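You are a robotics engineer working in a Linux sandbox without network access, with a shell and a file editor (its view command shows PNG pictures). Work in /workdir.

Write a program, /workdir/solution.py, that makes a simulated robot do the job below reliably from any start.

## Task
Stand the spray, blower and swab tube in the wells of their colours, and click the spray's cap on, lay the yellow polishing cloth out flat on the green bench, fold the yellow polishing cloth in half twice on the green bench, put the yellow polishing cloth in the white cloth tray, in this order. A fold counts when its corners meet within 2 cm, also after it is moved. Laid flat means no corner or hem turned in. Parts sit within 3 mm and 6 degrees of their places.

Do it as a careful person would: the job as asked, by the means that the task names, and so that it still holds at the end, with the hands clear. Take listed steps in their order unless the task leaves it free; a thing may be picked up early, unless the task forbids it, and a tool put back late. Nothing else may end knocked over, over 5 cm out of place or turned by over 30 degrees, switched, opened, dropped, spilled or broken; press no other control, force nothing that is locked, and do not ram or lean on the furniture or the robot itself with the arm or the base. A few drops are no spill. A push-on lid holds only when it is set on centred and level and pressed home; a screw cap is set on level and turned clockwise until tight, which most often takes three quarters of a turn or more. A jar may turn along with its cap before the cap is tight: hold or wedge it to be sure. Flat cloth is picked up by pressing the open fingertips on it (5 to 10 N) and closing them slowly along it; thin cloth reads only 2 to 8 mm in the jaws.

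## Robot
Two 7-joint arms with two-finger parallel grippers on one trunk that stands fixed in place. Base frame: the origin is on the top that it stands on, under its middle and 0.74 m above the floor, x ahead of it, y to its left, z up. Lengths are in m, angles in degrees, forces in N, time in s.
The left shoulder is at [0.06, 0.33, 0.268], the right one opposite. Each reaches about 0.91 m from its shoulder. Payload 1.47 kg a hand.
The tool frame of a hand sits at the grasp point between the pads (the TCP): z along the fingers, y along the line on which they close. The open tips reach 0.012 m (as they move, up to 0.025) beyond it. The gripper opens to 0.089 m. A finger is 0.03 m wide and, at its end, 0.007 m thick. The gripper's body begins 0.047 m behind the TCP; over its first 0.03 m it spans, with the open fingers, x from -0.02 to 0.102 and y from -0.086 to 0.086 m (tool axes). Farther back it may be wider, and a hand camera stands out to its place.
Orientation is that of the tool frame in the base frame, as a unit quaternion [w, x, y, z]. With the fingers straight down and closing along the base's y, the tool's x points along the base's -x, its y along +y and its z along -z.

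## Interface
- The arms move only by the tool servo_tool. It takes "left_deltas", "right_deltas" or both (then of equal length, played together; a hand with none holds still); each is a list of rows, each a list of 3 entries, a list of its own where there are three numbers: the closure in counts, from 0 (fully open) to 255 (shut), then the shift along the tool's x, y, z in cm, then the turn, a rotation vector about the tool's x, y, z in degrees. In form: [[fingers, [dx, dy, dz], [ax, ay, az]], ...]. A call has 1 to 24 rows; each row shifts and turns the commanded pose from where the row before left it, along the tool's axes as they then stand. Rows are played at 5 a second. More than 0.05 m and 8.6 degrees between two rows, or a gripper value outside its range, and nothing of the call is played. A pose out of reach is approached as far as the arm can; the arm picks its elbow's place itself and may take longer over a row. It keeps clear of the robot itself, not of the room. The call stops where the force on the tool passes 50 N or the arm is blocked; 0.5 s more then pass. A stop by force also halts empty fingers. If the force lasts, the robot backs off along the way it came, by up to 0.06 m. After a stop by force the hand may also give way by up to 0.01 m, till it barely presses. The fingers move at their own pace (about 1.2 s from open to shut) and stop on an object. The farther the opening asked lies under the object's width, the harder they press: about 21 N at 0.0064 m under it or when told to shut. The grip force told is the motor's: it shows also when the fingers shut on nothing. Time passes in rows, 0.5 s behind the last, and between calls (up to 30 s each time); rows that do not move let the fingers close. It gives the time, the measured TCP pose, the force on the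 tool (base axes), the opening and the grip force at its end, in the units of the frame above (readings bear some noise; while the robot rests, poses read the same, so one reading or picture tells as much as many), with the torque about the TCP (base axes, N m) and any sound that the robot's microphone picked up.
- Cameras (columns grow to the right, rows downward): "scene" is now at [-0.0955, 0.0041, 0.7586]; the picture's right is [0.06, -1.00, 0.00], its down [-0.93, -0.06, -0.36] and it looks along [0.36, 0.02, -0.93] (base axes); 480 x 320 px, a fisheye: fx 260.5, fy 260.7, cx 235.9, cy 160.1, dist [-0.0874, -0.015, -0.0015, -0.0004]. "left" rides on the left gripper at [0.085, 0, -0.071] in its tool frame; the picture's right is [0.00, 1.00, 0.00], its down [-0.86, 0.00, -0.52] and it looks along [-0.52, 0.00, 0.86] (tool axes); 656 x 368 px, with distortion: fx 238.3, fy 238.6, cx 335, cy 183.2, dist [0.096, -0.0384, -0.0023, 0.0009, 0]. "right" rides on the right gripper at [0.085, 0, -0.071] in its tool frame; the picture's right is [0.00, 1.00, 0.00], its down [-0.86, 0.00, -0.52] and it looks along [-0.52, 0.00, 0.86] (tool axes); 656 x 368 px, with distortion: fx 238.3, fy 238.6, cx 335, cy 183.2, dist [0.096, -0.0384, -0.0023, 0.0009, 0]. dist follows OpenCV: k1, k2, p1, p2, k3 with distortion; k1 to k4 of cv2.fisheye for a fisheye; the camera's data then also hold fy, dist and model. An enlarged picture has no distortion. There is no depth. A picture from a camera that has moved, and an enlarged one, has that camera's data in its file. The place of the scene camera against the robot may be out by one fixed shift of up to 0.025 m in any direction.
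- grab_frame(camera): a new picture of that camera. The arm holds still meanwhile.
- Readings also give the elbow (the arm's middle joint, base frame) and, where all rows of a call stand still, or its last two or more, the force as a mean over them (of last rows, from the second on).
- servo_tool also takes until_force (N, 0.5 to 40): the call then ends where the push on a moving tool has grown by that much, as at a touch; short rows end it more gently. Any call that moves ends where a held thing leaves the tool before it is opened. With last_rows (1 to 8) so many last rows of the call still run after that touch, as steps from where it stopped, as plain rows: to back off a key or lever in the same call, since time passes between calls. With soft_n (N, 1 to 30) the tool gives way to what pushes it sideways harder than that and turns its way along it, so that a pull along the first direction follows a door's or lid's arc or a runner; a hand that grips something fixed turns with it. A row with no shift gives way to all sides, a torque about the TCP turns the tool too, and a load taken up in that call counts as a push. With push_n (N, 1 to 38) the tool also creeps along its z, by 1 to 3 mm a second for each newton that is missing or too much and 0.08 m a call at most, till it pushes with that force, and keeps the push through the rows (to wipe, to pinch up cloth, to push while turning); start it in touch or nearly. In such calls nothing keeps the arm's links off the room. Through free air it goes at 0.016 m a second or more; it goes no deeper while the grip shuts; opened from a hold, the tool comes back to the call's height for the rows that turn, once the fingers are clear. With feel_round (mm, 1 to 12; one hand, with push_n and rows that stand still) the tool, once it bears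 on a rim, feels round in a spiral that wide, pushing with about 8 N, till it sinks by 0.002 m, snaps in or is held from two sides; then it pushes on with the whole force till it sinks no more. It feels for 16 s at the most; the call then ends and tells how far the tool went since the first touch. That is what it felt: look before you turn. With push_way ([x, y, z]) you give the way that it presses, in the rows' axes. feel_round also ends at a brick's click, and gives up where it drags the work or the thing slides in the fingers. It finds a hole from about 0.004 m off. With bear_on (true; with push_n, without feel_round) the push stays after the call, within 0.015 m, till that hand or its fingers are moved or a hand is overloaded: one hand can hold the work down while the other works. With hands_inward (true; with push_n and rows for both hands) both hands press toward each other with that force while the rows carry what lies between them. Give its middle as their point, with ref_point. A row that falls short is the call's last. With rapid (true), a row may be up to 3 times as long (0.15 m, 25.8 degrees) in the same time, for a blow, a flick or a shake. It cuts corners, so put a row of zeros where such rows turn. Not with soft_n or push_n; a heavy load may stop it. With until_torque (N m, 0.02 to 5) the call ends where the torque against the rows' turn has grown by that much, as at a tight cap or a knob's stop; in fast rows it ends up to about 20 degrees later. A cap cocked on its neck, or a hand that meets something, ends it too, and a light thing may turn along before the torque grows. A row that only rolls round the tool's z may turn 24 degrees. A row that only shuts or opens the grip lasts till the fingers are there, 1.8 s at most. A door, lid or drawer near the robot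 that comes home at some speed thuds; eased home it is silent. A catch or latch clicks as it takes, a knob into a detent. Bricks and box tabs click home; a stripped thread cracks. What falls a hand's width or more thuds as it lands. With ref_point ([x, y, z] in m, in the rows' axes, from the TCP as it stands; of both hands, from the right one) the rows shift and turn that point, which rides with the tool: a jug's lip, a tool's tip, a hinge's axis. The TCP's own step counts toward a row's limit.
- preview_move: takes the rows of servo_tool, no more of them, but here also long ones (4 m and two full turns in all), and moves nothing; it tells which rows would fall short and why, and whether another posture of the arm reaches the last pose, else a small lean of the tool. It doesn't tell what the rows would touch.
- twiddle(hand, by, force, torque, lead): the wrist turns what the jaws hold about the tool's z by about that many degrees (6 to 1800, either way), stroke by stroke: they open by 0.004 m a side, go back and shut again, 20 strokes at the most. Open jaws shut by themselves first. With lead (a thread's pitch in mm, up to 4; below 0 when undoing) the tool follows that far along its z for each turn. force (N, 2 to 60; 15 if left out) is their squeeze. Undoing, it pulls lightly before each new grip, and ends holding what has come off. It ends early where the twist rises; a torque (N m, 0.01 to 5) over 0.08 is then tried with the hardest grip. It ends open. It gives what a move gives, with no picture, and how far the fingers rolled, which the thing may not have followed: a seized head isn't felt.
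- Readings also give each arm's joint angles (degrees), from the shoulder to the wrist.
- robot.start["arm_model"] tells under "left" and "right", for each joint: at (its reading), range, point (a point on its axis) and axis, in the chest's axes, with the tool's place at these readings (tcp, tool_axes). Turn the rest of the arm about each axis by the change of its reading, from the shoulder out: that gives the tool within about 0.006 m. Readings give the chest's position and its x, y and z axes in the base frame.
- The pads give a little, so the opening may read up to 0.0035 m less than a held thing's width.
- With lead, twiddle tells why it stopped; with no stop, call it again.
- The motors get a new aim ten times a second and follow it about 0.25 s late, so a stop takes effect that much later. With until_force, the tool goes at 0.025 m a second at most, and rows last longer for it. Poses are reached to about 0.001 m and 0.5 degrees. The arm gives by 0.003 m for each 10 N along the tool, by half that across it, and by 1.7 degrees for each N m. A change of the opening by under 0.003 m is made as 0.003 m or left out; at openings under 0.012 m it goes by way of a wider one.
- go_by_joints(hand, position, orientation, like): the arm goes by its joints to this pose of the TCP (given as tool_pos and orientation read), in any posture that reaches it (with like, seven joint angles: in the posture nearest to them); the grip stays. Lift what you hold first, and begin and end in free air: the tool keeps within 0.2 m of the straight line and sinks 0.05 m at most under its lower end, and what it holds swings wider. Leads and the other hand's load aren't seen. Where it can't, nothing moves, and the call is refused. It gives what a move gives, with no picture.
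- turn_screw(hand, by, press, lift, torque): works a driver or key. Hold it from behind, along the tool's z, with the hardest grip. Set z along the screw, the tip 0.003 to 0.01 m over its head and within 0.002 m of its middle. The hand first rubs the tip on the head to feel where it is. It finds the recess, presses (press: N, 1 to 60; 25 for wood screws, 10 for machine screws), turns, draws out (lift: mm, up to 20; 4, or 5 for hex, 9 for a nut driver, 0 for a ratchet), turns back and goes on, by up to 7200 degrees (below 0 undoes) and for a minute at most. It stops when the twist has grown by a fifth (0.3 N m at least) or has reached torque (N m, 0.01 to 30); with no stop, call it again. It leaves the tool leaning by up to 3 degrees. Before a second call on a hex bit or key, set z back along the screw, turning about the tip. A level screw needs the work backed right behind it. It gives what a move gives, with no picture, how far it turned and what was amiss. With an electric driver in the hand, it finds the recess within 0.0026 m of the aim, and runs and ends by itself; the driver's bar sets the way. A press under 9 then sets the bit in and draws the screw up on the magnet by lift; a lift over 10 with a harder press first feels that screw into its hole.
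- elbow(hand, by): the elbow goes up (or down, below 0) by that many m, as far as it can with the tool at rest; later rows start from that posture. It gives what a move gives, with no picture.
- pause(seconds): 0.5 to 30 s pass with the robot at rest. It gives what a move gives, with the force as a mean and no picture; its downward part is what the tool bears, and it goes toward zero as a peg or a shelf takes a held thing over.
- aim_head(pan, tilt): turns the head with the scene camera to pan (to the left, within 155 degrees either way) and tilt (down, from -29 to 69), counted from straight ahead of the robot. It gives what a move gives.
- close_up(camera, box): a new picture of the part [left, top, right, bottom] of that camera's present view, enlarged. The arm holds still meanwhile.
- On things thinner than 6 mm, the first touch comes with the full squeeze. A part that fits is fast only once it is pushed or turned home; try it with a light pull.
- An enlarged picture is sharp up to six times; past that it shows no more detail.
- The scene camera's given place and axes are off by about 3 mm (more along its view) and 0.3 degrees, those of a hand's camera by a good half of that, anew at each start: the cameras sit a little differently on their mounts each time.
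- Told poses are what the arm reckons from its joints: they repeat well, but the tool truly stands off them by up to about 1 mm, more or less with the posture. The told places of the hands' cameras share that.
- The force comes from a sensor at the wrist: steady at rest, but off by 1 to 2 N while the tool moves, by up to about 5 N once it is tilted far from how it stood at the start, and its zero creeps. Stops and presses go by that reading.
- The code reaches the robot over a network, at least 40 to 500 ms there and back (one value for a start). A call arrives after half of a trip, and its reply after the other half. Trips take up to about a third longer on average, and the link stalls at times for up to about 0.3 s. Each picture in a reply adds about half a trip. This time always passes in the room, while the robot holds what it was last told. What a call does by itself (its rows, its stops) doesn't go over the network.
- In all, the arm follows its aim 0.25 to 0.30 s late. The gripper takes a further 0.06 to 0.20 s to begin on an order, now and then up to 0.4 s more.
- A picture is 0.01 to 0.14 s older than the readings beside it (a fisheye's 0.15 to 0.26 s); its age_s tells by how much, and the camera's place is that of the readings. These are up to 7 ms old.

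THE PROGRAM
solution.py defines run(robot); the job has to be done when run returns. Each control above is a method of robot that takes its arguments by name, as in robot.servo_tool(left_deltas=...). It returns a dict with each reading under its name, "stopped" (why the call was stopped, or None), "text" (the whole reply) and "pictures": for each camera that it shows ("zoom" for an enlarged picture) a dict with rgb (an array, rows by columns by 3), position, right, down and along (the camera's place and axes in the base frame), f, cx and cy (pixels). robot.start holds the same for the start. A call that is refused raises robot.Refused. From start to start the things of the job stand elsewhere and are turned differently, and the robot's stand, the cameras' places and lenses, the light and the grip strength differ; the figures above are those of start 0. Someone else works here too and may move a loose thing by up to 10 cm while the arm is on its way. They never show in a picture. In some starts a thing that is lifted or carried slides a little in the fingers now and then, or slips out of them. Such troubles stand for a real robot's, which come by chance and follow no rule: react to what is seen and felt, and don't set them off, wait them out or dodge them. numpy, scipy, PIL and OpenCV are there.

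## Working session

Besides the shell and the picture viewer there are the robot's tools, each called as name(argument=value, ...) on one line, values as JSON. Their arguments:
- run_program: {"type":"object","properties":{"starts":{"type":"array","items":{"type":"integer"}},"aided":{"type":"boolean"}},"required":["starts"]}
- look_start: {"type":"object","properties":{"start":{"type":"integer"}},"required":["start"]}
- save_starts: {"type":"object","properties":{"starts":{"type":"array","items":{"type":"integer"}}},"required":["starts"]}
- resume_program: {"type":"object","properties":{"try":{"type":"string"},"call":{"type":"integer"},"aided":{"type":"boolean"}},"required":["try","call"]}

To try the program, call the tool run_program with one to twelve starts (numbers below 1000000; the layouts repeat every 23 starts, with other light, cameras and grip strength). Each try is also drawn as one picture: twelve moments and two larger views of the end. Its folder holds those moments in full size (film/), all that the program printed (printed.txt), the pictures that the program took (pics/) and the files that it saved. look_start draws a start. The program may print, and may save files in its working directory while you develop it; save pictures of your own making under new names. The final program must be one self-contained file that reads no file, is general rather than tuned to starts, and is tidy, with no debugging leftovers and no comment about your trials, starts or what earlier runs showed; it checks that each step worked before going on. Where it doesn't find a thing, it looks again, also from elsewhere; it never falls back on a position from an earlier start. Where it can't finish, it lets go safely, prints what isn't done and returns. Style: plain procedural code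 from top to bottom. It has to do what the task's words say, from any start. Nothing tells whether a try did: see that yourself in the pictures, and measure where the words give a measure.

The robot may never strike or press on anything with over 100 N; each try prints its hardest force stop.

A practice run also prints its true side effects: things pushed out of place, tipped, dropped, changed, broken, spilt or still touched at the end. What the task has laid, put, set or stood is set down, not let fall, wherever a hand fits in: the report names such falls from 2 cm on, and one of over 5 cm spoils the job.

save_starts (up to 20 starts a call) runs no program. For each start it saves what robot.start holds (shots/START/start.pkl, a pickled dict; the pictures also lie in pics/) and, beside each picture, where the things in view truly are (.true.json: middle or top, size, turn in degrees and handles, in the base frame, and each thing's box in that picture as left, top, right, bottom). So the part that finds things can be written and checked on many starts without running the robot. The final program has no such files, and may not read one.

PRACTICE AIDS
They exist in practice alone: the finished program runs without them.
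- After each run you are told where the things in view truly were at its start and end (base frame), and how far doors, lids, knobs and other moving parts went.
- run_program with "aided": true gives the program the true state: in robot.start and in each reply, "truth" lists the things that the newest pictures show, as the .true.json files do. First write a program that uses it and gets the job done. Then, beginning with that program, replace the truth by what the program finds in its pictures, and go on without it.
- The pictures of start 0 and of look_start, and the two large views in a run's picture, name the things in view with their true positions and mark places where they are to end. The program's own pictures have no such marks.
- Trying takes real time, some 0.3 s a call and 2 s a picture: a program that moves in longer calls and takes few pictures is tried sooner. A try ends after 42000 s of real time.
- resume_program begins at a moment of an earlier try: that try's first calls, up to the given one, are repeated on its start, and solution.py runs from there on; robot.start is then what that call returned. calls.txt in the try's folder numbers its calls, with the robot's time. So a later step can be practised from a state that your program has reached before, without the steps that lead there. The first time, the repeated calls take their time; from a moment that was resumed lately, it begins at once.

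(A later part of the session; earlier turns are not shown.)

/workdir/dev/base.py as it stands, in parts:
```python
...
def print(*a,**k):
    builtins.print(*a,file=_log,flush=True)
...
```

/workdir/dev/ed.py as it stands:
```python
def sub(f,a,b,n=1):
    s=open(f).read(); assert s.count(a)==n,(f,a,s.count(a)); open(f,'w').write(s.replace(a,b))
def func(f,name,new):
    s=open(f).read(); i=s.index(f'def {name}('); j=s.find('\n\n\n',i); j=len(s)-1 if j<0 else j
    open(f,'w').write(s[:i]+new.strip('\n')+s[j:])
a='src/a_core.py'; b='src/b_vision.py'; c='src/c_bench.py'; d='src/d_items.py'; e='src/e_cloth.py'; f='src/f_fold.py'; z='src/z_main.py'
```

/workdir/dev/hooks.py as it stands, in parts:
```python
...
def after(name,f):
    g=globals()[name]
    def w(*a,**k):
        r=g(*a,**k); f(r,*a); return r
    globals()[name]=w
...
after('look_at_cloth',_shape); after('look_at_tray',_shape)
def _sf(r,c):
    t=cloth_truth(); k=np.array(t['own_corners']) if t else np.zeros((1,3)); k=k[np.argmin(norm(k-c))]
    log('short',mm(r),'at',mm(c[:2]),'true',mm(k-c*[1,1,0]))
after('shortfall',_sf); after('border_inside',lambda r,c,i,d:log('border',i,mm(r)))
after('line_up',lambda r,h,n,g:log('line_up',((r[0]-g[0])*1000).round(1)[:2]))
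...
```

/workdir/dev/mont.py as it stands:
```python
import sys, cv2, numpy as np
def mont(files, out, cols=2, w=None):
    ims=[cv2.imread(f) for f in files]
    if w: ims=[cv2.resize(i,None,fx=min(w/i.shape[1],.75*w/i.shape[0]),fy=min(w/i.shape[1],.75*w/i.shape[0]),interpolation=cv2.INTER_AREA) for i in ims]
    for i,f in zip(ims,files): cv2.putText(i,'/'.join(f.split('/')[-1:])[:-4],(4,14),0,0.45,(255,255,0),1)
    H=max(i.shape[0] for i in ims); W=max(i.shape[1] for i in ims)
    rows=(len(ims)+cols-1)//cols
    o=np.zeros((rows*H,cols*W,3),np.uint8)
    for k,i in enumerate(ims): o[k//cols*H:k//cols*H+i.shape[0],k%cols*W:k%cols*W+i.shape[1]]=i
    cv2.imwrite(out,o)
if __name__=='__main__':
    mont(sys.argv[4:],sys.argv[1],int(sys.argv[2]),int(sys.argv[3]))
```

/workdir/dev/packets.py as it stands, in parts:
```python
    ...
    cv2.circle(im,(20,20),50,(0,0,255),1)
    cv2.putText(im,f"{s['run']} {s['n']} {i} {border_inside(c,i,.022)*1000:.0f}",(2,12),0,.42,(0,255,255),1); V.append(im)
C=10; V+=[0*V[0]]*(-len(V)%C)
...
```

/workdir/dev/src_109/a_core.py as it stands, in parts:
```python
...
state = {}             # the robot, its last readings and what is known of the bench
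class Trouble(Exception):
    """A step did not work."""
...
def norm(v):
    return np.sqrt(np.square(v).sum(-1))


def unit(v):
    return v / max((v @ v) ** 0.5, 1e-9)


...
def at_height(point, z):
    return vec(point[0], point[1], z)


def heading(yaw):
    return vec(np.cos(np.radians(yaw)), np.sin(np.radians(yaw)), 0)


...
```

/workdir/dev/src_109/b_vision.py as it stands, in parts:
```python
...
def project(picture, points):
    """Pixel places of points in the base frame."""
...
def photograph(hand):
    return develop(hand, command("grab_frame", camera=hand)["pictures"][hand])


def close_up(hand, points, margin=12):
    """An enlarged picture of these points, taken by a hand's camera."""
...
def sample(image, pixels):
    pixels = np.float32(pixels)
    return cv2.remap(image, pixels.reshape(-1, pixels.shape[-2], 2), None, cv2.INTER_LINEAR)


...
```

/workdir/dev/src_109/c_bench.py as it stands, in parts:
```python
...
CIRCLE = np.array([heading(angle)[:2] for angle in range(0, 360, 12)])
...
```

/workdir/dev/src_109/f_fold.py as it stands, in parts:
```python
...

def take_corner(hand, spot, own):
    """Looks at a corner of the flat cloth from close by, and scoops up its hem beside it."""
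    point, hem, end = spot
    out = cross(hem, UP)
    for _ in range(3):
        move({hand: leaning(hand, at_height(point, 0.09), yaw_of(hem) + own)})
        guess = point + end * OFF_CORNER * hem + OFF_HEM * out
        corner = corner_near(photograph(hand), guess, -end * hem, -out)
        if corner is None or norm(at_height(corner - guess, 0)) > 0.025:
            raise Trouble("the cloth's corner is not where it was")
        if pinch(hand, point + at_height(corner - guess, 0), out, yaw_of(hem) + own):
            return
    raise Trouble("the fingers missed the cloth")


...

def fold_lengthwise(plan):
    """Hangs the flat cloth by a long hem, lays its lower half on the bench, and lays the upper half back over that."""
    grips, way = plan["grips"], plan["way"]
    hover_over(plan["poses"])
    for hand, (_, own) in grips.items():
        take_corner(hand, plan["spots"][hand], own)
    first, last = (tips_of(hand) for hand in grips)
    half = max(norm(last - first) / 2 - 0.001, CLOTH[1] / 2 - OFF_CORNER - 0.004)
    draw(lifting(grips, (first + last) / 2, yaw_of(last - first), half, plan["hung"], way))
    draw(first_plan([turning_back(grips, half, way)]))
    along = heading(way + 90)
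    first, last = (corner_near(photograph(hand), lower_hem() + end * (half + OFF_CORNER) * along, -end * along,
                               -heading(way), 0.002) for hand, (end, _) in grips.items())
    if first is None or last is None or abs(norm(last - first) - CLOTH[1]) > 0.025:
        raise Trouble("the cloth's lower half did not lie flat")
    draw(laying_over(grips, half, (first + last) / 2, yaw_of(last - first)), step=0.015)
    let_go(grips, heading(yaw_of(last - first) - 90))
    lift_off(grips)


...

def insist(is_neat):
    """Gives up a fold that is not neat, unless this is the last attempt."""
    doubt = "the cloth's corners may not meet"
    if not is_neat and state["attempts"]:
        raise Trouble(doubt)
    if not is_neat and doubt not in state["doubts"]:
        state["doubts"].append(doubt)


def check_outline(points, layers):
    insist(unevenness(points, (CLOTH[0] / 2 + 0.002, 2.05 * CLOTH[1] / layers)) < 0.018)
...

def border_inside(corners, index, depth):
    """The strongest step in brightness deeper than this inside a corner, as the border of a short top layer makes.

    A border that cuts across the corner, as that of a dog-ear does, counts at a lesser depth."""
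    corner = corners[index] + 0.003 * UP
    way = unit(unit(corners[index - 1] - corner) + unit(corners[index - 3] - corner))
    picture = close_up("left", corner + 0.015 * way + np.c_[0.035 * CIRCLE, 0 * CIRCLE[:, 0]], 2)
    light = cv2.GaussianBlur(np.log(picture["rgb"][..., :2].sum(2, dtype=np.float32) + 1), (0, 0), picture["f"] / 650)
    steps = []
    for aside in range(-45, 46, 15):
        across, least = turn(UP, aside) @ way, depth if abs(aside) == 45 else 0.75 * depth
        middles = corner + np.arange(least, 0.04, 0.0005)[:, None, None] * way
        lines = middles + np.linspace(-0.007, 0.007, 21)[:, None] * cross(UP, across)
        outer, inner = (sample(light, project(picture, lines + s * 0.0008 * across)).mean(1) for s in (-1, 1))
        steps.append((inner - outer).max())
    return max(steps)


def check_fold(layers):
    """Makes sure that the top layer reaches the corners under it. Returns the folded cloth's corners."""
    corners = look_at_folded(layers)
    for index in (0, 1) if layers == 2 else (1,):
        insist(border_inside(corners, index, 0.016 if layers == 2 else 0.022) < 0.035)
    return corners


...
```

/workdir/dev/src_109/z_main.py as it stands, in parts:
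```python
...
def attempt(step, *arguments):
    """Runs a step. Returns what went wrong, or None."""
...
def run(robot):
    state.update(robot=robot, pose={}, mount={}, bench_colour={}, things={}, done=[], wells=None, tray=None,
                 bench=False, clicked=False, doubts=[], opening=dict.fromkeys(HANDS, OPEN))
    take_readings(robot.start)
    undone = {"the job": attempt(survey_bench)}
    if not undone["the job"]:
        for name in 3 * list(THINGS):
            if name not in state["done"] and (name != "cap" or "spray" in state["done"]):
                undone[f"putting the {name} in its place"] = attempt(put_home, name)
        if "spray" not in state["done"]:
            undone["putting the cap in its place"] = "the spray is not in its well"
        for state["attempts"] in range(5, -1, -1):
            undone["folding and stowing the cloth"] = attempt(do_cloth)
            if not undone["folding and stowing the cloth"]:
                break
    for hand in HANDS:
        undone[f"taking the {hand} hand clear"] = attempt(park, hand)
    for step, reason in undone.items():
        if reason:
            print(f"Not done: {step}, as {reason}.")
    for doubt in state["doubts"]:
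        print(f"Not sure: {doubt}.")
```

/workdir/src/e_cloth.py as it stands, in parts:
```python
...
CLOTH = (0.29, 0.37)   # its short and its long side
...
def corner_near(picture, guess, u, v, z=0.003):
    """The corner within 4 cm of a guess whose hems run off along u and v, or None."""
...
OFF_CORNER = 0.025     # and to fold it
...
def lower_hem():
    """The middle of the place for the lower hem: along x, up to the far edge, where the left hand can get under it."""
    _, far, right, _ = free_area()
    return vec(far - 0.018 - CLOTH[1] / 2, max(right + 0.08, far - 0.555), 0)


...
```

```bash
cd /workdir; cat > /tmp/ed1.py <<'EOF'
exec(open('dev/ed.py').read())
sub(f,'''def insist(is_neat):
    """Gives up a fold that is not neat, unless this is the last attempt."""
    doubt = "the cloth's corners may not meet"
    if not is_neat and state["attempts"]:
        raise Trouble(doubt)
    if not is_neat and doubt not in state["doubts"]:
        state["doubts"].append(doubt)


''','')
sub(f,'''def take_corner(hand''','''def insist(is_neat):
    """Gives up a fold that is not neat, unless this is the last attempt."""
    doubt = "the cloth's corners may not meet"
    if not is_neat and state["attempts"]:
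        raise Trouble(doubt)
    if not is_neat and doubt not in state["doubts"]:
        state["doubts"].append(doubt)


def take_corner(hand''')
sub(f,'''def fold_lengthwise(plan):''','''def lower_corner(hand, guess, u, v):
    """Finds a corner of the lower half, whose hems run off along u and v, and makes sure that it is not turned in."""
    picture = photograph(hand)
    corner = corner_near(picture, guess, u, v, 0.002)
    if corner is None:
        raise Trouble("the cloth's lower half did not lie flat")
    diagonal = at_height(corner, 0.002) + np.arange(0, 0.03, 0.001)[:, None] * unit(u + v)
    insist((sample(picture["colour"]["yellow"], project(picture, [diagonal])) < 0.45).sum() < 11)
    return corner


def fold_lengthwise(plan):''')
sub(f,'''    first, last = (corner_near(photograph(hand), lower_hem() + end * (half + OFF_CORNER) * along, -end * along,
                               -heading(way), 0.002) for hand, (end, _) in grips.items())
    if first is None or last is None or abs(norm(last - first) - CLOTH[1]) > 0.025:''','''    first, last = (lower_corner(hand, lower_hem() + end * (half + OFF_CORNER) * along, -end * along, -heading(way))
                   for hand, (end, _) in grips.items())
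    if abs(norm(last - first) - CLOTH[1]) > 0.025:''')
sub(f,'''def border_inside(corners, index, depth):
    """The strongest step in brightness deeper than this inside a corner, as the border of a short top layer makes.
''','''def border_inside(corners, index, depth, deepest):
    """The strongest step in brightness between two depths inside a corner, as the border of a short top layer makes.
''')
sub(f,'''close_up("left", corner + 0.015 * way + np.c_[0.035 * CIRCLE, 0 * CIRCLE[:, 0]], 2)''','''close_up("left", corner + deepest * (0.375 * way + np.c_[0.875 * CIRCLE, 0 * CIRCLE[:, 0]]), 2)''')
sub(f,'np.arange(least, 0.04, 0.0005)','np.arange(least, deepest, 0.0005)')
sub(f,'''    for index in (0, 1) if layers == 2 else (1,):
        insist(border_inside(corners, index, 0.016 if layers == 2 else 0.022) < 0.035)''','''    for index, depth, deepest in ((0, 0.016, 0.04), (1, 0.016, 0.04)) if layers == 2 else ((1, 0.022, 0.07),):
        insist(border_inside(corners, index, depth, deepest) < 0.035)''')
sub(z,'range(5, -1, -1)','range(9, -1, -1)')
sub('dev/hooks.py',"def _sf(r,c):\n","def _sf(r,c):\n    c=c['point']\n")
sub('dev/hooks.py',"after('shortfall',_sf); after('border_inside',lambda r,c,i,d:","after('look_at_corner',_sf); after('border_inside',lambda r,c,i,*d:")
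sub('dev/clothlog.py',"'shortfall'","'look_at_corner'")
EOF
python3 /tmp/ed1.py; cat dev/strips.py; grep -n "spread_cloth" dev/hooks.py
```

```text
exec(open('/workdir/dev/off.py').read())
import json
def load(f):
    j=json.load(open(f[:-4]+'.json'))
    p=dict(position=vec(*j['position']),axes=np.array([j['right'],j['down'],j['along']]),f=j.get('f',j.get('fx')),cx=j['cx'],cy=j['cy'],dist=np.array(j.get('dist',np.zeros(5)),float)); p['fy']=j.get('fy',p['f'])
    p['rgb']=cv2.imread(f)[...,::-1]; r,g,b=cv2.split(cv2.GaussianBlur(np.float32(p['rgb']),(0,0),.8)+4)
    p['colour']=dict(yellow=ramp(np.log(g/b),0.35,0.85)); return p
free_area=lambda:(0.13,0.65,0,0.46); state['tray']=(0,0,0)
S=[]
for d in sorted(glob.glob(sys.argv[1])):
    F={int(os.path.basename(f).split('_')[0]):f for f in glob.glob(d+'/pics/*.png')}
    for n in sorted(F):
        if n>100 and F[n].endswith('left.png') and all(F.get(n+k,'').endswith('zoom.png') for k in(1,2)):
            pts=cloth_outline(load(F[n+1]))
            if pts is None: continue
            c,s,_=shape_of(pts)
            if s.max()<.33 or s.min()>.2: continue
            c=np.roll(c,-np.argmin(c@[1,1,0]),0)*[1,1,0]
            for i in (0,1):
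                if F.get(n+2+i,'').endswith('zoom.png'): S.append(dict(run=d[-3:],n=n,i=i,c=c,f=F[n+2+i]))
pickle.dump(S,open('dev/strips.pkl','wb'))
V=[]
for s in S:
    p=load(s['f']); c=s['c']; i=s['i']; u,v=unit(c[i-1]-c[i]),unit(c[i-3]-c[i])
    if i==0: u,v=v,u
    t=np.arange(-.008,.052,.0004); g=c[i]+.003*UP+t[:,None,None]*u+t[:,None]*v
    im=sample(np.float32(p['rgb'][...,:2].sum(2)),project(p,g)); im=np.uint8(np.clip((np.log(im+1)-np.log(np.median(im)))*600+170,0,255)); im=cv2.cvtColor(im,8)
    close_up=lambda *a:p
    cv2.circle(im,(20,20),50,(0,0,255),1)
    cv2.putText(im,f"{s['run']} {s['n']} {i} {border_inside(c,i,.016)*1000:.0f}",(2,12),0,.42,(0,255,255),1); V.append(im)
C=10; V+=[0*V[0]]*(-len(V)%C)
cv2.imwrite('m.png',np.vstack([np.hstack(V[i:i+C]) for i in range(0,len(V),C)])); print(len(S))
45:before('spread_cloth',phase('spread')); before('fold_lengthwise',phase('fold1')); before('fold_crosswise',phase('fold2')); before('stow_cloth',phase('stow'))
46:after('spread_cloth',lambda r:gaps('FLAT')); after('fold_lengthwise',lambda *a:gaps('FOLD1')); after('fold_crosswise',lambda *a:gaps('FOLD2')); after('stow_cloth',lambda *a:gaps('END'))
```

```bash
cd /workdir; sed -i 's/border_inside(c,i,.016)/border_inside(c,i,.016,.04)/' dev/strips.py
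python3 - <<'EOF'
s=open('dev/packets.py').read()
s=s.replace("{border_inside(c,i,.022)*1000:.0f}","{border_inside(c,i,.022,.04)*1000:.0f} {border_inside(c,i,.022,.07)*1000:.0f}").replace("{s['n']} {i} ","{s['n']} ")
s=s.replace("np.arange(-.008,.052,.0004)","np.arange(-.012,.078,.0006)").replace("(20,20),50","(20,20),33")
s=s.replace("sorted(glob.glob(sys.argv[1]))","sorted(sum((glob.glob(g) for g in sys.argv[1:]),[]))")
open('dev/packets.py','w').write(s)
EOF
python3 dev/packets.py 'runs/09[147]_start*' 'runs/109_start*'
```

```text
47
```

View /workdir/m.png

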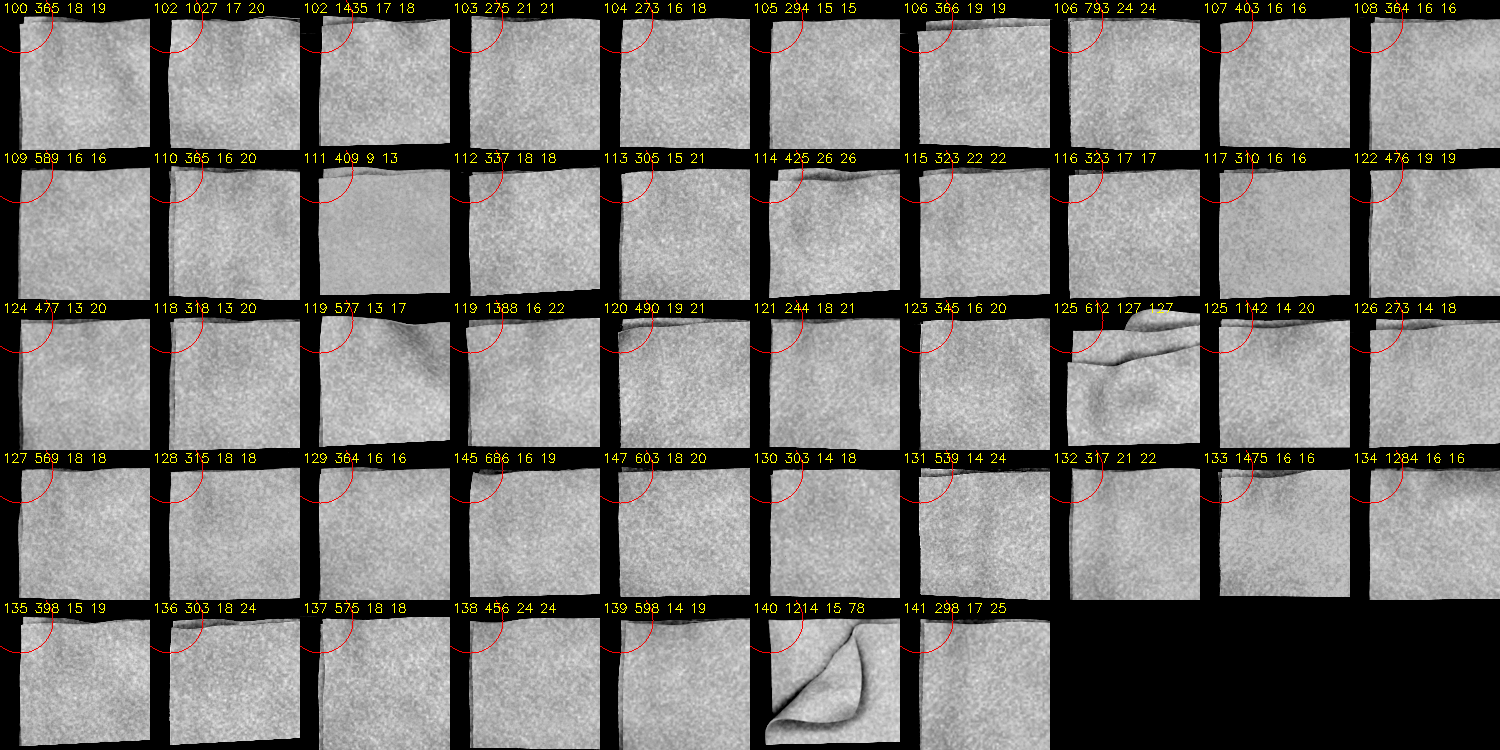

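```bash
cd /workdir; cat src/*.py > solution.py; python3 -m py_compile solution.py; awk 'length>120{print FILENAME": "FNR}' solution.py; python3 - <<'EOF'
import ast,builtins,re
s=open('solution.py').read(); t=ast.parse(s)
defs={n.name for n in ast.walk(t) if isinstance(n,(ast.FunctionDef,ast.ClassDef))}
stores={n.id for n in ast.walk(t) if isinstance(n,ast.Name) and isinstance(n.ctx,ast.Store)}|{a.arg for n in ast.walk(t) if isinstance(n,ast.arguments) for a in n.args+n.kwonlyargs+[x for x in (n.vararg,n.kwarg) if x]}|{n.name for n in ast.walk(t) if isinstance(n,ast.ExceptHandler)}
loads={n.id for n in ast.walk(t) if isinstance(n,ast.Name) and isinstance(n.ctx,ast.Load)}
print('undefined',loads-defs-stores-set(dir(builtins))); print('unused',(defs|stores)-loads)
EOF
cp solution.py dev/solution_114.py; rm -rf dev/src_114; cp -r src dev/src_114; df -h . | tail -1
```

```text
undefined {'np', 'Rotation', 'itertools', 'ndimage', 'optimize', 'cv2'}
unused {None, '_', 'run'}
/dev/vda        252G  5.0G   77G   7% /
```

run_program(starts=[148,149])

```text
start 148: the program ran to its end; ended at 1282 s after 657 calls; force stops 0; side effects: none; picture: runs/114_start148/film.png
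truly, at the start (base frame, m): cleaner spray middle [0.314, -0.363, 0.055], turned -36.0 degrees; dust blower middle [0.551, -0.38, 0.063], turned -41.0 degrees; swab tube middle [0.482, -0.378, 0.045], turned -113.0 degrees; spray cap middle [0.38, -0.385, 0.015], turned -95.0 degrees; yellow polishing cloth middle [0.341, 0.171, 0.017], its own corners [[0.399, 0.141, 0.001], [0.453, 0.197, 0.004], [0.281, 0.252, 0.001], [0.294, 0.036, 0.002]], 26% lying open; green bench top [0.21, 0.0, 0.0], turned 90.0 degrees; white cloth tray top [0.43, -0.22, 0.004], turned 90.0 degrees; white cloth tray middle [0.43, -0.22, 0.013], turned 90.0 degrees
truly, at the end (base frame, m): cleaner spray middle [0.241, -0.25, 0.06], turned -35.0 degrees; dust blower middle [0.24, -0.186, 0.068], turned -41.0 degrees; swab tube middle [0.239, -0.126, 0.05], turned -80.0 degrees; spray cap middle [0.241, -0.25, 0.106], turned -102.0 degrees; yellow polishing cloth middle [0.433, -0.22, 0.008], its own corners [[0.519, -0.293, 0.014], [0.522, -0.291, 0.007], [0.525, -0.289, 0.006], [0.521, -0.29, 0.005]], 27% lying open; green bench top [0.21, 0.0, 0.0], turned 90.0 degrees; white cloth tray top [0.43, -0.22, 0.004], turned 90.0 degrees; red test lead middle [0.258, 0.61, 0.003]; red plug middle [0.131, 0.584, 0.006], turned 90.0 degrees; yellow test lead middle [0.258, 0.726, 0.003]; red plug middle [0.131, 0.636, 0.006], turned 90.0 degrees; yellow plug middle [0.134, 0.7, 0.006], turned 90.0 degrees; white cloth tray middle [0.43, -0.22, 0.013], turned 90.0 degrees; yellow plug middle [0.134, 0.752, 0.006], turned 90.0 degrees

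start 149: the program ran to its end; ended at 611 s after 298 calls; force stops 0; side effects: none; picture: runs/114_start149/film.png
truly, at the start (base frame, m): cleaner spray middle [0.148, -0.198, 0.055], turned -83.0 degrees; dust blower middle [0.388, -0.385, 0.063], turned 18.0 degrees; swab tube middle [0.521, -0.367, 0.045], turned -135.0 degrees; spray cap middle [0.249, -0.336, 0.015], turned 31.0 degrees; yellow polishing cloth middle [0.281, 0.202, 0.02], its own corners [[0.322, 0.179, 0.001], [0.372, 0.235, 0.018], [0.233, 0.18, 0.024], [0.256, 0.075, 0.001]], 21% lying open; green bench top [0.21, 0.0, 0.0], turned 90.0 degrees; white cloth tray top [0.43, -0.22, 0.004], turned 90.0 degrees; white cloth tray middle [0.43, -0.22, 0.013], turned 90.0 degrees
truly, at the end (base frame, m): cleaner spray middle [0.241, -0.25, 0.06], turned -83.0 degrees; dust blower middle [0.241, -0.186, 0.068], turned 18.0 degrees; swab tube middle [0.24, -0.125, 0.05], turned -120.0 degrees; spray cap middle [0.241, -0.25, 0.106], turned 31.0 degrees; yellow polishing cloth middle [0.432, -0.222, 0.008], its own corners [[0.523, -0.293, 0.011], [0.518, -0.295, 0.014], [0.523, -0.291, 0.005], [0.523, -0.287, 0.006]], 26% lying open; green bench top [0.21, 0.0, 0.0], turned 90.0 degrees; white cloth tray top [0.43, -0.22, 0.004], turned 90.0 degrees; red test lead middle [0.258, 0.61, 0.003]; red plug middle [0.131, 0.584, 0.006], turned 90.0 degrees; yellow test lead middle [0.258, 0.726, 0.003]; red plug middle [0.131, 0.636, 0.006], turned 90.0 degrees; yellow plug middle [0.134, 0.7, 0.006], turned 90.0 degrees; white cloth tray middle [0.43, -0.22, 0.013], turned 90.0 degrees; yellow plug middle [0.134, 0.752, 0.006], turned 90.0 degrees
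```

run_program(starts=[150,151,152,153,154,155,156,157,158,159])

```text
start 150: the program ran to its end; ended at 742 s after 383 calls; force stops 0; side effects: none; picture: runs/115_start150/film.png
truly, at the start (base frame, m): cleaner spray middle [0.241, -0.262, 0.055], turned 46.0 degrees; dust blower middle [0.027, -0.126, 0.063], turned -64.0 degrees; swab tube middle [0.388, -0.328, 0.045], turned 174.0 degrees; spray cap middle [0.553, -0.341, 0.015], turned 82.0 degrees; yellow polishing cloth middle [0.362, 0.185, 0.019], its own corners [[0.398, 0.154, 0.001], [0.467, 0.185, 0.015], [0.318, 0.245, 0.001], [0.305, 0.075, 0.001]], 22% lying open; green bench top [0.21, 0.05, 0.0], turned 90.0 degrees; white cloth tray top [0.43, -0.17, 0.004], turned 90.0 degrees; white cloth tray middle [0.43, -0.17, 0.013], turned 90.0 degrees
truly, at the end (base frame, m): cleaner spray middle [0.24, -0.201, 0.06], turned 46.0 degrees; dust blower middle [0.24, -0.137, 0.068], turned -65.0 degrees; swab tube middle [0.24, -0.075, 0.05], turned -157.0 degrees; spray cap middle [0.24, -0.201, 0.106], turned 84.0 degrees; yellow polishing cloth middle [0.431, -0.172, 0.008], its own corners [[0.519, -0.24, 0.005], [0.52, -0.241, 0.007], [0.523, -0.244, 0.008], [0.519, -0.241, 0.012]], 26% lying open; green bench top [0.21, 0.05, 0.0], turned 90.0 degrees; white cloth tray top [0.43, -0.17, 0.004], turned 90.0 degrees; red test lead middle [0.258, 0.66, 0.003]; red plug middle [0.131, 0.634, 0.006], turned 90.0 degrees; red plug middle [0.131, 0.686, 0.006], turned 90.0 degrees; yellow test lead middle [0.258, 0.776, 0.003]; yellow plug middle [0.134, 0.75, 0.006], turned 90.0 degrees; white cloth tray middle [0.43, -0.17, 0.013], turned 90.0 degrees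; yellow plug middle [0.134, 0.802, 0.006], turned 90.0 degrees

start 151: the program ran to its end; ended at 645 s after 335 calls; force stops 0; side effects: none; picture: runs/115_start151/film.png
truly, at the start (base frame, m): cleaner spray middle [0.142, -0.244, 0.055], turned 142.0 degrees; swab tube middle [0.5, -0.373, 0.045], turned -116.0 degrees; spray cap middle [0.353, -0.387, 0.015], turned -30.0 degrees; yellow polishing cloth middle [0.266, 0.172, 0.018], its own corners [[0.313, 0.147, 0.001], [0.369, 0.2, 0.018], [0.167, 0.227, 0.002], [0.212, 0.079, 0.001]], 22% lying open; green bench top [0.21, 0.0, 0.0], turned 90.0 degrees; white cloth tray top [0.43, -0.22, 0.004], turned 90.0 degrees; white cloth tray middle [0.43, -0.22, 0.013], turned 90.0 degrees
truly, at the end (base frame, m): cleaner spray middle [0.241, -0.25, 0.06], turned 142.0 degrees; dust blower middle [0.241, -0.187, 0.068], turned -70.0 degrees; swab tube middle [0.24, -0.125, 0.05], turned -80.0 degrees; spray cap middle [0.241, -0.25, 0.106], turned -21.0 degrees; yellow polishing cloth middle [0.44, -0.221, 0.008], its own corners [[0.524, -0.291, 0.006], [0.524, -0.288, 0.005], [0.532, -0.293, 0.009], [0.534, -0.294, 0.007]], 26% lying open; green bench top [0.21, 0.0, 0.0], turned 90.0 degrees; white cloth tray top [0.43, -0.22, 0.004], turned 90.0 degrees; red test lead middle [0.258, 0.61, 0.003]; red plug middle [0.131, 0.584, 0.006], turned 90.0 degrees; yellow test lead middle [0.258, 0.726, 0.003]; red plug middle [0.131, 0.636, 0.006], turned 90.0 degrees; yellow plug middle [0.134, 0.7, 0.006], turned 90.0 degrees; white cloth tray middle [0.43, -0.22, 0.013], turned 90.0 degrees; yellow plug middle [0.134, 0.752, 0.006], turned 90.0 degrees

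start 152: the program ran to its end; ended at 655 s after 351 calls; force stops 0; side effects: none; picture: runs/115_start152/film.png
truly, at the start (base frame, m): cleaner spray middle [0.127, -0.211, 0.055], turned -165.0 degrees; dust blower middle [0.343, -0.366, 0.063], turned 5.0 degrees; swab tube middle [0.248, -0.36, 0.045], turned -144.0 degrees; spray cap middle [0.407, -0.37, 0.015], turned -148.0 degrees; yellow polishing cloth middle [0.314, 0.152, 0.018], its own corners [[0.354, 0.1, 0.001], [0.425, 0.128, 0.012], [0.229, 0.239, 0.001], [0.23, 0.05, 0.001]], 25% lying open; green bench top [0.21, 0.0, 0.0], turned 90.0 degrees; white cloth tray top [0.43, -0.22, 0.004], turned 90.0 degrees; white cloth tray middle [0.43, -0.22, 0.013], turned 90.0 degrees
truly, at the end (base frame, m): cleaner spray middle [0.24, -0.25, 0.06], turned -165.0 degrees; dust blower middle [0.241, -0.186, 0.068], turned 5.0 degrees; swab tube middle [0.24, -0.126, 0.05], turned -84.0 degrees; spray cap middle [0.24, -0.25, 0.106], turned -178.0 degrees; yellow polishing cloth middle [0.434, -0.221, 0.008], its own corners [[0.523, -0.289, 0.015], [0.525, -0.288, 0.014], [0.526, -0.288, 0.007], [0.523, -0.289, 0.005]], 27% lying open; green bench top [0.21, 0.0, 0.0], turned 90.0 degrees; white cloth tray top [0.43, -0.22, 0.004], turned 90.0 degrees; red test lead middle [0.258, 0.61, 0.003]; red plug middle [0.131, 0.584, 0.006], turned 90.0 degrees; yellow test lead middle [0.258, 0.726, 0.003]; red plug middle [0.131, 0.636, 0.006], turned 90.0 degrees; yellow plug middle [0.134, 0.7, 0.006], turned 90.0 degrees; white cloth tray middle [0.43, -0.22, 0.013], turned 90.0 degrees; yellow plug middle [0.134, 0.752, 0.006], turned 90.0 degrees

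start 153: the program ran to its end; ended at 2085 s after 1003 calls; force stops 0; side effects: none; picture: runs/115_start153/film.png
truly, at the start (base frame, m): cleaner spray middle [0.407, -0.381, 0.055], turned -20.0 degrees; dust blower middle [0.265, -0.335, 0.063], turned -97.0 degrees; swab tube middle [0.572, -0.363, 0.045], turned 146.0 degrees; spray cap middle [0.152, -0.19, 0.015], turned -116.0 degrees; yellow polishing cloth middle [0.319, 0.168, 0.018], its own corners [[0.377, 0.161, 0.001], [0.421, 0.212, 0.02], [0.227, 0.181, 0.001], [0.326, 0.053, 0.001]], 22% lying open; green bench top [0.21, 0.0, 0.0], turned 90.0 degrees; white cloth tray top [0.43, -0.22, 0.004], turned 90.0 degrees; white cloth tray middle [0.43, -0.22, 0.013], turned 90.0 degrees
truly, at the end (base frame, m): cleaner spray middle [0.24, -0.25, 0.06], turned -20.0 degrees; dust blower middle [0.24, -0.186, 0.068], turned -97.0 degrees; swab tube middle [0.241, -0.124, 0.05], turned 162.0 degrees; spray cap middle [0.24, -0.25, 0.106], turned -177.0 degrees; yellow polishing cloth middle [0.44, -0.221, 0.008], its own corners [[0.532, -0.289, 0.005], [0.531, -0.288, 0.009], [0.529, -0.293, 0.015], [0.522, -0.294, 0.019]], 27% lying open; green bench top [0.21, 0.0, 0.0], turned 90.0 degrees; white cloth tray top [0.43, -0.22, 0.004], turned 90.0 degrees; red test lead middle [0.258, 0.61, 0.003]; red plug middle [0.131, 0.584, 0.006], turned 90.0 degrees; yellow test lead middle [0.258, 0.726, 0.003]; red plug middle [0.131, 0.636, 0.006], turned 90.0 degrees; yellow plug middle [0.134, 0.7, 0.006], turned 90.0 degrees; white cloth tray middle [0.43, -0.22, 0.013], turned 90.0 degrees; yellow plug middle [0.134, 0.752, 0.006], turned 90.0 degrees

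start 154: the program ran to its end; ended at 600 s after 305 calls; force stops 0; side effects: none; picture: runs/115_start154/film.png
truly, at the start (base frame, m): cleaner spray middle [0.203, -0.364, 0.055], turned -45.0 degrees; dust blower middle [0.412, -0.403, 0.063], turned 159.0 degrees; swab tube middle [0.547, -0.364, 0.045], turned -180.0 degrees; spray cap middle [0.135, -0.233, 0.015], turned 34.0 degrees; yellow polishing cloth middle [0.25, 0.196, 0.018], its own corners [[0.31, 0.188, 0.001], [0.35, 0.252, 0.005], [0.159, 0.234, 0.001], [0.27, 0.066, 0.002]], 25% lying open; green bench top [0.21, 0.0, 0.0], turned 90.0 degrees; white cloth tray top [0.43, -0.22, 0.004], turned 90.0 degrees; white cloth tray middle [0.43, -0.22, 0.013], turned 90.0 degrees
truly, at the end (base frame, m): cleaner spray middle [0.24, -0.25, 0.06], turned -45.0 degrees; dust blower middle [0.24, -0.186, 0.068], turned 159.0 degrees; swab tube middle [0.24, -0.126, 0.05], turned -165.0 degrees; spray cap middle [0.24, -0.25, 0.106], turned 34.0 degrees; yellow polishing cloth middle [0.438, -0.225, 0.008], its own corners [[0.525, -0.297, 0.012], [0.53, -0.293, 0.012], [0.528, -0.293, 0.006], [0.529, -0.29, 0.005]], 26% lying open; green bench top [0.21, 0.0, 0.0], turned 90.0 degrees; white cloth tray top [0.43, -0.22, 0.004], turned 90.0 degrees; red test lead middle [0.258, 0.61, 0.003]; red plug middle [0.131, 0.584, 0.006], turned 90.0 degrees; yellow test lead middle [0.258, 0.726, 0.003]; red plug middle [0.131, 0.636, 0.006], turned 90.0 degrees; yellow plug middle [0.134, 0.7, 0.006], turned 90.0 degrees; white cloth tray middle [0.43, -0.22, 0.013], turned 90.0 degrees; yellow plug middle [0.134, 0.752, 0.006], turned 90.0 degrees

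start 155: the program ran to its end; ended at 856 s after 464 calls; force stops 0; side effects: none; picture: runs/115_start155/film.png
truly, at the start (base frame, m): cleaner spray middle [0.101, -0.21, 0.055], turned 106.0 degrees; dust blower middle [0.357, -0.373, 0.063], turned 86.0 degrees; swab tube middle [0.201, -0.371, 0.045], turned -9.0 degrees; spray cap middle [0.261, -0.353, 0.015], turned 5.0 degrees; yellow polishing cloth middle [0.283, 0.134, 0.019], its own corners [[0.352, 0.101, 0.001], [0.394, 0.172, 0.011], [0.196, 0.188, 0.002], [0.257, 0.045, 0.001]], 24% lying open; green bench top [0.21, 0.0, 0.0], turned 90.0 degrees; white cloth tray top [0.43, -0.22, 0.004], turned 90.0 degrees; white cloth tray middle [0.43, -0.22, 0.013], turned 90.0 degrees
truly, at the end (base frame, m): cleaner spray middle [0.241, -0.25, 0.06], turned 107.0 degrees; dust blower middle [0.24, -0.186, 0.068], turned 86.0 degrees; swab tube middle [0.24, -0.125, 0.05], turned 66.0 degrees; spray cap middle [0.241, -0.25, 0.106], turned 35.0 degrees; yellow polishing cloth middle [0.439, -0.221, 0.009], its own corners [[0.527, -0.293, 0.005], [0.531, -0.283, 0.01], [0.528, -0.294, 0.012], [0.523, -0.294, 0.013]], 26% lying open; green bench top [0.21, 0.0, 0.0], turned 90.0 degrees; white cloth tray top [0.43, -0.22, 0.004], turned 90.0 degrees; red test lead middle [0.258, 0.61, 0.003]; red plug middle [0.131, 0.584, 0.006], turned 90.0 degrees; yellow test lead middle [0.258, 0.726, 0.003]; red plug middle [0.131, 0.636, 0.006], turned 90.0 degrees; yellow plug middle [0.134, 0.7, 0.006], turned 90.0 degrees; white cloth tray middle [0.43, -0.22, 0.013], turned 90.0 degrees; yellow plug middle [0.134, 0.752, 0.006], turned 90.0 degrees

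start 156: the program ran to its end; ended at 1863 s after 951 calls; force stops 0; side effects: none; picture: runs/115_start156/film.png
truly, at the start (base frame, m): cleaner spray middle [0.188, -0.338, 0.055], turned -24.0 degrees; dust blower middle [0.473, -0.451, 0.063], turned -47.0 degrees; swab tube middle [0.31, -0.411, 0.045], turned 64.0 degrees; spray cap middle [0.243, -0.44, 0.015], turned -172.0 degrees; yellow polishing cloth middle [0.316, 0.202, 0.018], its own corners [[0.364, 0.147, 0.001], [0.434, 0.197, 0.01], [0.25, 0.262, 0.014], [0.23, 0.115, 0.001]], 23% lying open; green bench top [0.21, -0.05, 0.0], turned 90.0 degrees; white cloth tray top [0.43, -0.27, 0.004], turned 90.0 degrees; door lever middle [-0.222, -0.661, 0.281], turned to -0.0 degrees (shut 0.0, open 40.0); door middle [-0.222, -0.95, 0.259], turned to 0.0 degrees (shut 0.0, open 100.0); white cloth tray middle [0.43, -0.27, 0.013], turned 90.0 degrees
truly, at the end (base frame, m): cleaner spray middle [0.24, -0.301, 0.06], turned -25.0 degrees; dust blower middle [0.24, -0.236, 0.068], turned -48.0 degrees; swab tube middle [0.24, -0.175, 0.05], turned -158.0 degrees; spray cap middle [0.24, -0.301, 0.106], turned -173.0 degrees; yellow polishing cloth middle [0.444, -0.272, 0.008], its own corners [[0.532, -0.345, 0.014], [0.527, -0.346, 0.014], [0.533, -0.343, 0.005], [0.534, -0.339, 0.007]], 26% lying open; green bench top [0.21, -0.05, 0.0], turned 90.0 degrees; white cloth tray top [0.43, -0.27, 0.004], turned 90.0 degrees; red test lead middle [0.258, 0.56, 0.003]; yellow test lead middle [0.258, 0.676, 0.003]; red plug middle [0.131, 0.534, 0.006], turned 90.0 degrees; red plug middle [0.131, 0.586, 0.006], turned 90.0 degrees; white cloth tray middle [0.43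, -0.27, 0.013], turned 90.0 degrees; yellow plug middle [0.134, 0.65, 0.006], turned 90.0 degrees; yellow plug middle [0.134, 0.702, 0.006], turned 90.0 degrees
truly, parts that move: door lever turns from 0 (shut) to 40 (open) degrees: -0 at the start, -0 to -0 on the way, -0 at the end; door turns from 0 (shut) to 100 (open) degrees: 0 at the start, 0 to 0 on the way, 0 at the end

start 157: the program ran to its end; ended at 606 s after 329 calls; force stops 0; side effects: none; picture: runs/115_start157/film.png
truly, at the start (base frame, m): cleaner spray middle [0.1, -0.163, 0.055], turned -161.0 degrees; dust blower middle [0.336, -0.329, 0.063], turned -29.0 degrees; swab tube middle [0.531, -0.327, 0.045], turned -180.0 degrees; spray cap middle [0.187, -0.33, 0.015], turned -66.0 degrees; yellow polishing cloth middle [0.355, 0.182, 0.015], its own corners [[0.393, 0.137, 0.001], [0.463, 0.152, 0.015], [0.268, 0.284, 0.002], [0.252, 0.098, 0.001]], 27% lying open; green bench top [0.21, 0.05, 0.0], turned 90.0 degrees; white cloth tray top [0.43, -0.17, 0.004], turned 90.0 degrees; white cloth tray middle [0.43, -0.17, 0.013], turned 90.0 degrees
truly, at the end (base frame, m): cleaner spray middle [0.24, -0.2, 0.06], turned -162.0 degrees; dust blower middle [0.24, -0.135, 0.068], turned -29.0 degrees; swab tube middle [0.24, -0.074, 0.05], turned -149.0 degrees; spray cap middle [0.24, -0.2, 0.106], turned -66.0 degrees; yellow polishing cloth middle [0.436, -0.171, 0.008], its own corners [[0.522, -0.244, 0.014], [0.521, -0.245, 0.01], [0.528, -0.239, 0.01], [0.523, -0.241, 0.005]], 27% lying open; green bench top [0.21, 0.05, 0.0], turned 90.0 degrees; white cloth tray top [0.43, -0.17, 0.004], turned 90.0 degrees; red test lead middle [0.258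, 0.66, 0.003]; red plug middle [0.131, 0.634, 0.006], turned 90.0 degrees; red plug middle [0.131, 0.686, 0.006], turned 90.0 degrees; yellow test lead middle [0.258, 0.776, 0.003]; yellow plug middle [0.134, 0.75, 0.006], turned 90.0 degrees; white cloth tray middle [0.43, -0.17, 0.013], turned 90.0 degrees; yellow plug middle [0.134, 0.802, 0.006], turned 90.0 degrees

start 158: the program ran to its end; ended at 848 s after 441 calls; force stops 0; side effects: none; picture: runs/115_start158/film.png
truly, at the start (base frame, m): cleaner spray middle [0.548, -0.374, 0.055], turned -164.0 degrees; dust blower middle [0.441, -0.376, 0.063], turned 76.0 degrees; swab tube middle [0.255, -0.393, 0.045], turned 48.0 degrees; spray cap middle [0.327, -0.358, 0.015], turned 37.0 degrees; yellow polishing cloth middle [0.281, 0.141, 0.017], its own corners [[0.354, 0.095, 0.001], [0.394, 0.166, 0.008], [0.2, 0.198, 0.001], [0.253, 0.033, 0.001]], 25% lying open; green bench top [0.21, 0.0, 0.0], turned 90.0 degrees; white cloth tray top [0.43, -0.22, 0.004], turned 90.0 degrees; white cloth tray middle [0.43, -0.22, 0.013], turned 90.0 degrees
truly, at the end (base frame, m): cleaner spray middle [0.24, -0.25, 0.06], turned -163.0 degrees; dust blower middle [0.24, -0.186, 0.068], turned 76.0 degrees; swab tube middle [0.24, -0.125, 0.05], turned 123.0 degrees; spray cap middle [0.24, -0.25, 0.106], turned 161.0 degrees; yellow polishing cloth middle [0.438, -0.22, 0.009], its own corners [[0.495, -0.307, 0.005], [0.526, -0.29, 0.015], [0.531, -0.286, 0.006], [0.529, -0.289, 0.005]], 27% lying open; green bench top [0.21, 0.0, 0.0], turned 90.0 degrees; white cloth tray top [0.43, -0.22, 0.004], turned 90.0 degrees; red test lead middle [0.258, 0.61, 0.003];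 red plug middle [0.131, 0.584, 0.006], turned 90.0 degrees; yellow test lead middle [0.258, 0.726, 0.003]; red plug middle [0.131, 0.636, 0.006], turned 90.0 degrees; yellow plug middle [0.134, 0.7, 0.006], turned 90.0 degrees; white cloth tray middle [0.43, -0.22, 0.013], turned 90.0 degrees; yellow plug middle [0.134, 0.752, 0.006], turned 90.0 degrees

start 159: the program ran to its end; ended at 708 s after 317 calls; force stops 0; side effects: none; picture: runs/115_start159/film.png
truly, at the start (base frame, m): cleaner spray middle [0.315, -0.373, 0.055], turned -102.0 degrees; dust blower middle [0.145, -0.223, 0.063], turned 19.0 degrees; swab tube middle [0.537, -0.401, 0.045], turned 49.0 degrees; spray cap middle [0.206, -0.355, 0.015], turned -85.0 degrees; yellow polishing cloth middle [0.302, 0.193, 0.016], its own corners [[0.341, 0.164, 0.001], [0.418, 0.191, 0.008], [0.238, 0.26, 0.001], [0.214, 0.093, 0.001]], 24% lying open; green bench top [0.21, 0.0, 0.0], turned 90.0 degrees; white cloth tray top [0.43, -0.22, 0.004], turned 90.0 degrees; white cloth tray middle [0.43, -0.22, 0.013], turned 90.0 degrees
truly, at the end (base frame, m): cleaner spray middle [0.24, -0.249, 0.06], turned -102.0 degrees; dust blower middle [0.241, -0.186, 0.068], turned 15.0 degrees; swab tube middle [0.24, -0.125, 0.05], turned 79.0 degrees; spray cap middle [0.24, -0.249, 0.106], turned -87.0 degrees; yellow polishing cloth middle [0.432, -0.222, 0.008], its own corners [[0.522, -0.285, 0.009], [0.524, -0.289, 0.005], [0.519, -0.292, 0.013], [0.52, -0.292, 0.005]], 27% lying open; green bench top [0.21, 0.0, 0.0], turned 90.0 degrees; white cloth tray top [0.43, -0.22, 0.004], turned 90.0 degrees; red test lead middle [0.258, 0.61, 0.003]; red plug middle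 [0.131, 0.584, 0.006], turned 90.0 degrees; yellow test lead middle [0.258, 0.726, 0.003]; red plug middle [0.131, 0.636, 0.006], turned 90.0 degrees; yellow plug middle [0.134, 0.7, 0.006], turned 90.0 degrees; white cloth tray middle [0.43, -0.22, 0.013], turned 90.0 degrees; yellow plug middle [0.134, 0.752, 0.006], turned 90.0 degrees
```

```bash
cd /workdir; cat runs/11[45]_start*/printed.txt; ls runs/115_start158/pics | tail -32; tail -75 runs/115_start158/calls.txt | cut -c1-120
```

```text
427_zoom.json
427_zoom.png
428_zoom.json
428_zoom.png
429_left.json
429_left.png
438_left.json
438_left.png
439_zoom.json
439_zoom.png
446_left.json
446_left.png
451_left.json
451_left.png
459_right.json
459_right.png
463_left.json
463_left.png
464_zoom.json
464_zoom.png
465_zoom.json
465_zoom.png
466_left.json
466_left.png
475_left.json
475_left.png
476_zoom.json
476_zoom.png
483_left.json
483_left.png
492_right.json
492_right.png
367 708.3 s servo_tool
368 709.5 s servo_tool
369 710.4 s elbow
370 712.0 s servo_tool
371 714.4 s servo_tool
372 717.3 s go_by_joints
373 719.6 s go_by_joints
374 721.8 s servo_tool
375 721.8 s grab_frame
376 722.0 s close_up
377 722.1 s close_up
378 722.2 s close_up
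379 722.4 s grab_frame
380 725.1 s go_by_joints
381 726.7 s servo_tool
382 728.3 s servo_tool
383 731.5 s servo_tool
384 732.8 s servo_tool
385 734.6 s servo_tool
386 737.4 s go_by_joints
387 737.4 s grab_frame
388 737.6 s close_up
389 740.4 s go_by_joints
390 742.7 s servo_tool
391 745.1 s servo_tool
392 748.5 s servo_tool
393 752.0 s servo_tool
394 753.8 s servo_tool
395 753.9 s grab_frame
396 759.5 s servo_tool
397 764.8 s servo_tool
398 768.0 s servo_tool
399 768.1 s grab_frame
400 770.3 s servo_tool
401 773.7 s servo_tool
402 775.3 s servo_tool
403 776.5 s servo_tool
404 779.4 s go_by_joints
405 781.8 s go_by_joints
406 784.4 s servo_tool
407 784.4 s grab_frame
408 787.1 s go_by_joints
409 789.0 s go_by_joints
410 790.5 s servo_tool
411 790.6 s grab_frame
412 790.8 s close_up
413 790.9 s close_up
414 791.0 s grab_frame
415 793.7 s go_by_joints
416 795.3 s servo_tool
417 796.9 s servo_tool
418 800.0 s servo_tool
419 801.2 s servo_tool
420 803.0 s servo_tool
421 805.6 s go_by_joints
422 805.7 s grab_frame
423 805.9 s close_up
424 808.6 s go_by_joints
425 810.9 s servo_tool
426 813.5 s servo_tool
427 816.9 s servo_tool
428 820.6 s servo_tool
429 822.2 s servo_tool
430 822.3 s grab_frame
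431 827.7 s servo_tool
432 833.1 s servo_tool
433 836.5 s servo_tool
434 838.1 s servo_tool
435 839.0 s elbow
436 840.7 s servo_tool
437 843.7 s go_by_joints
438 845.5 s go_by_joints
439 845.6 s grab_frame
440 846.6 s go_by_joints
441 848.3 s go_by_joints
```

View /workdir/runs/115_start158/film.png

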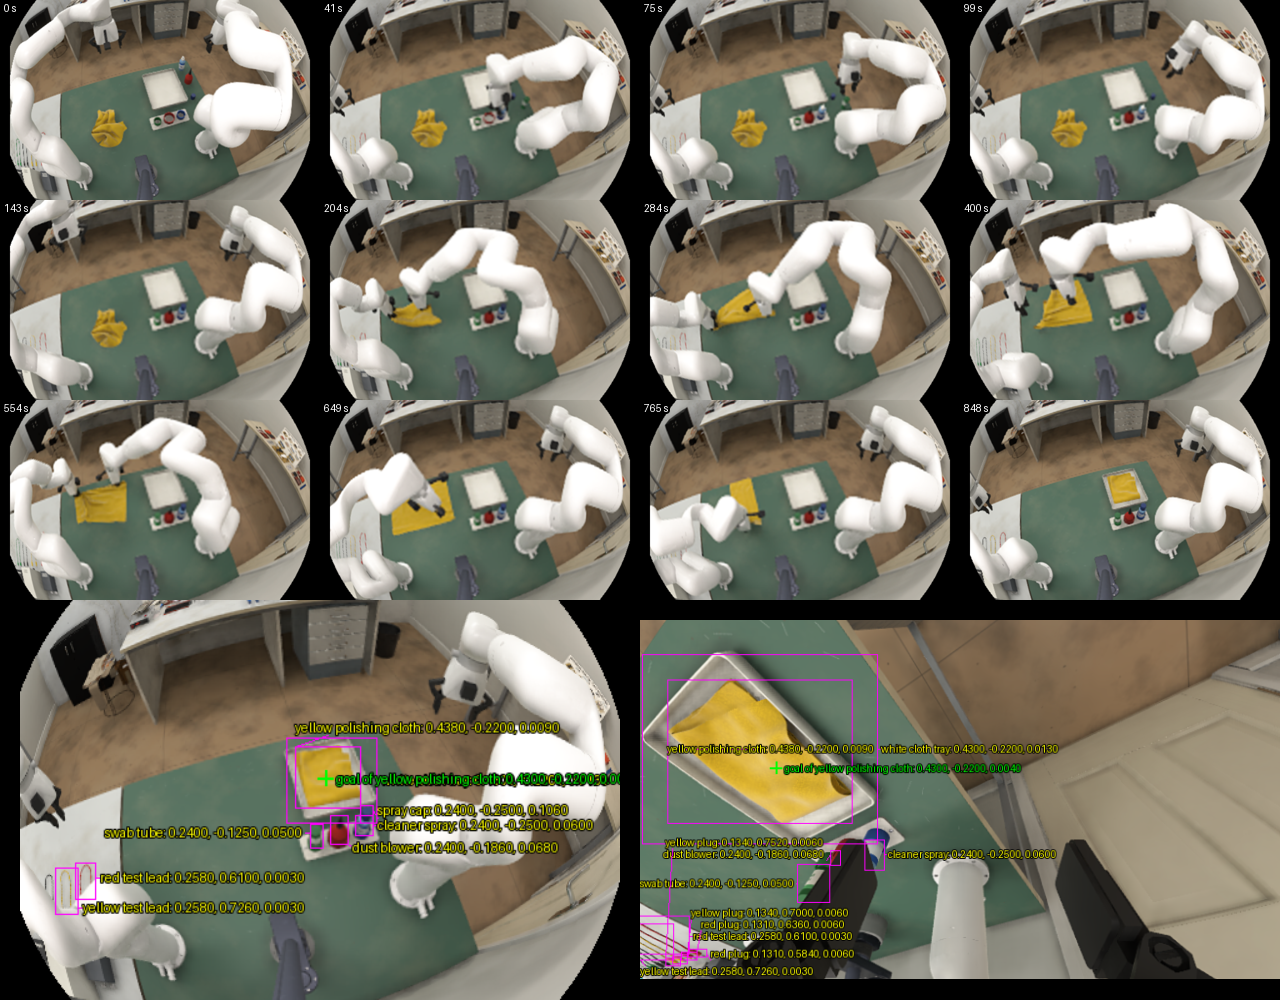

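```bash
cd /workdir; P=runs/115_start158/pics; python3 dev/mont.py m.png 3 600 $P/426_zoom.png $P/439_zoom.png $P/446_left.png $P/451_left.png $P/464_zoom.png $P/465_zoom.png $P/476_zoom.png $P/483_left.png $P/492_right.png
```

```text
(no output)
```

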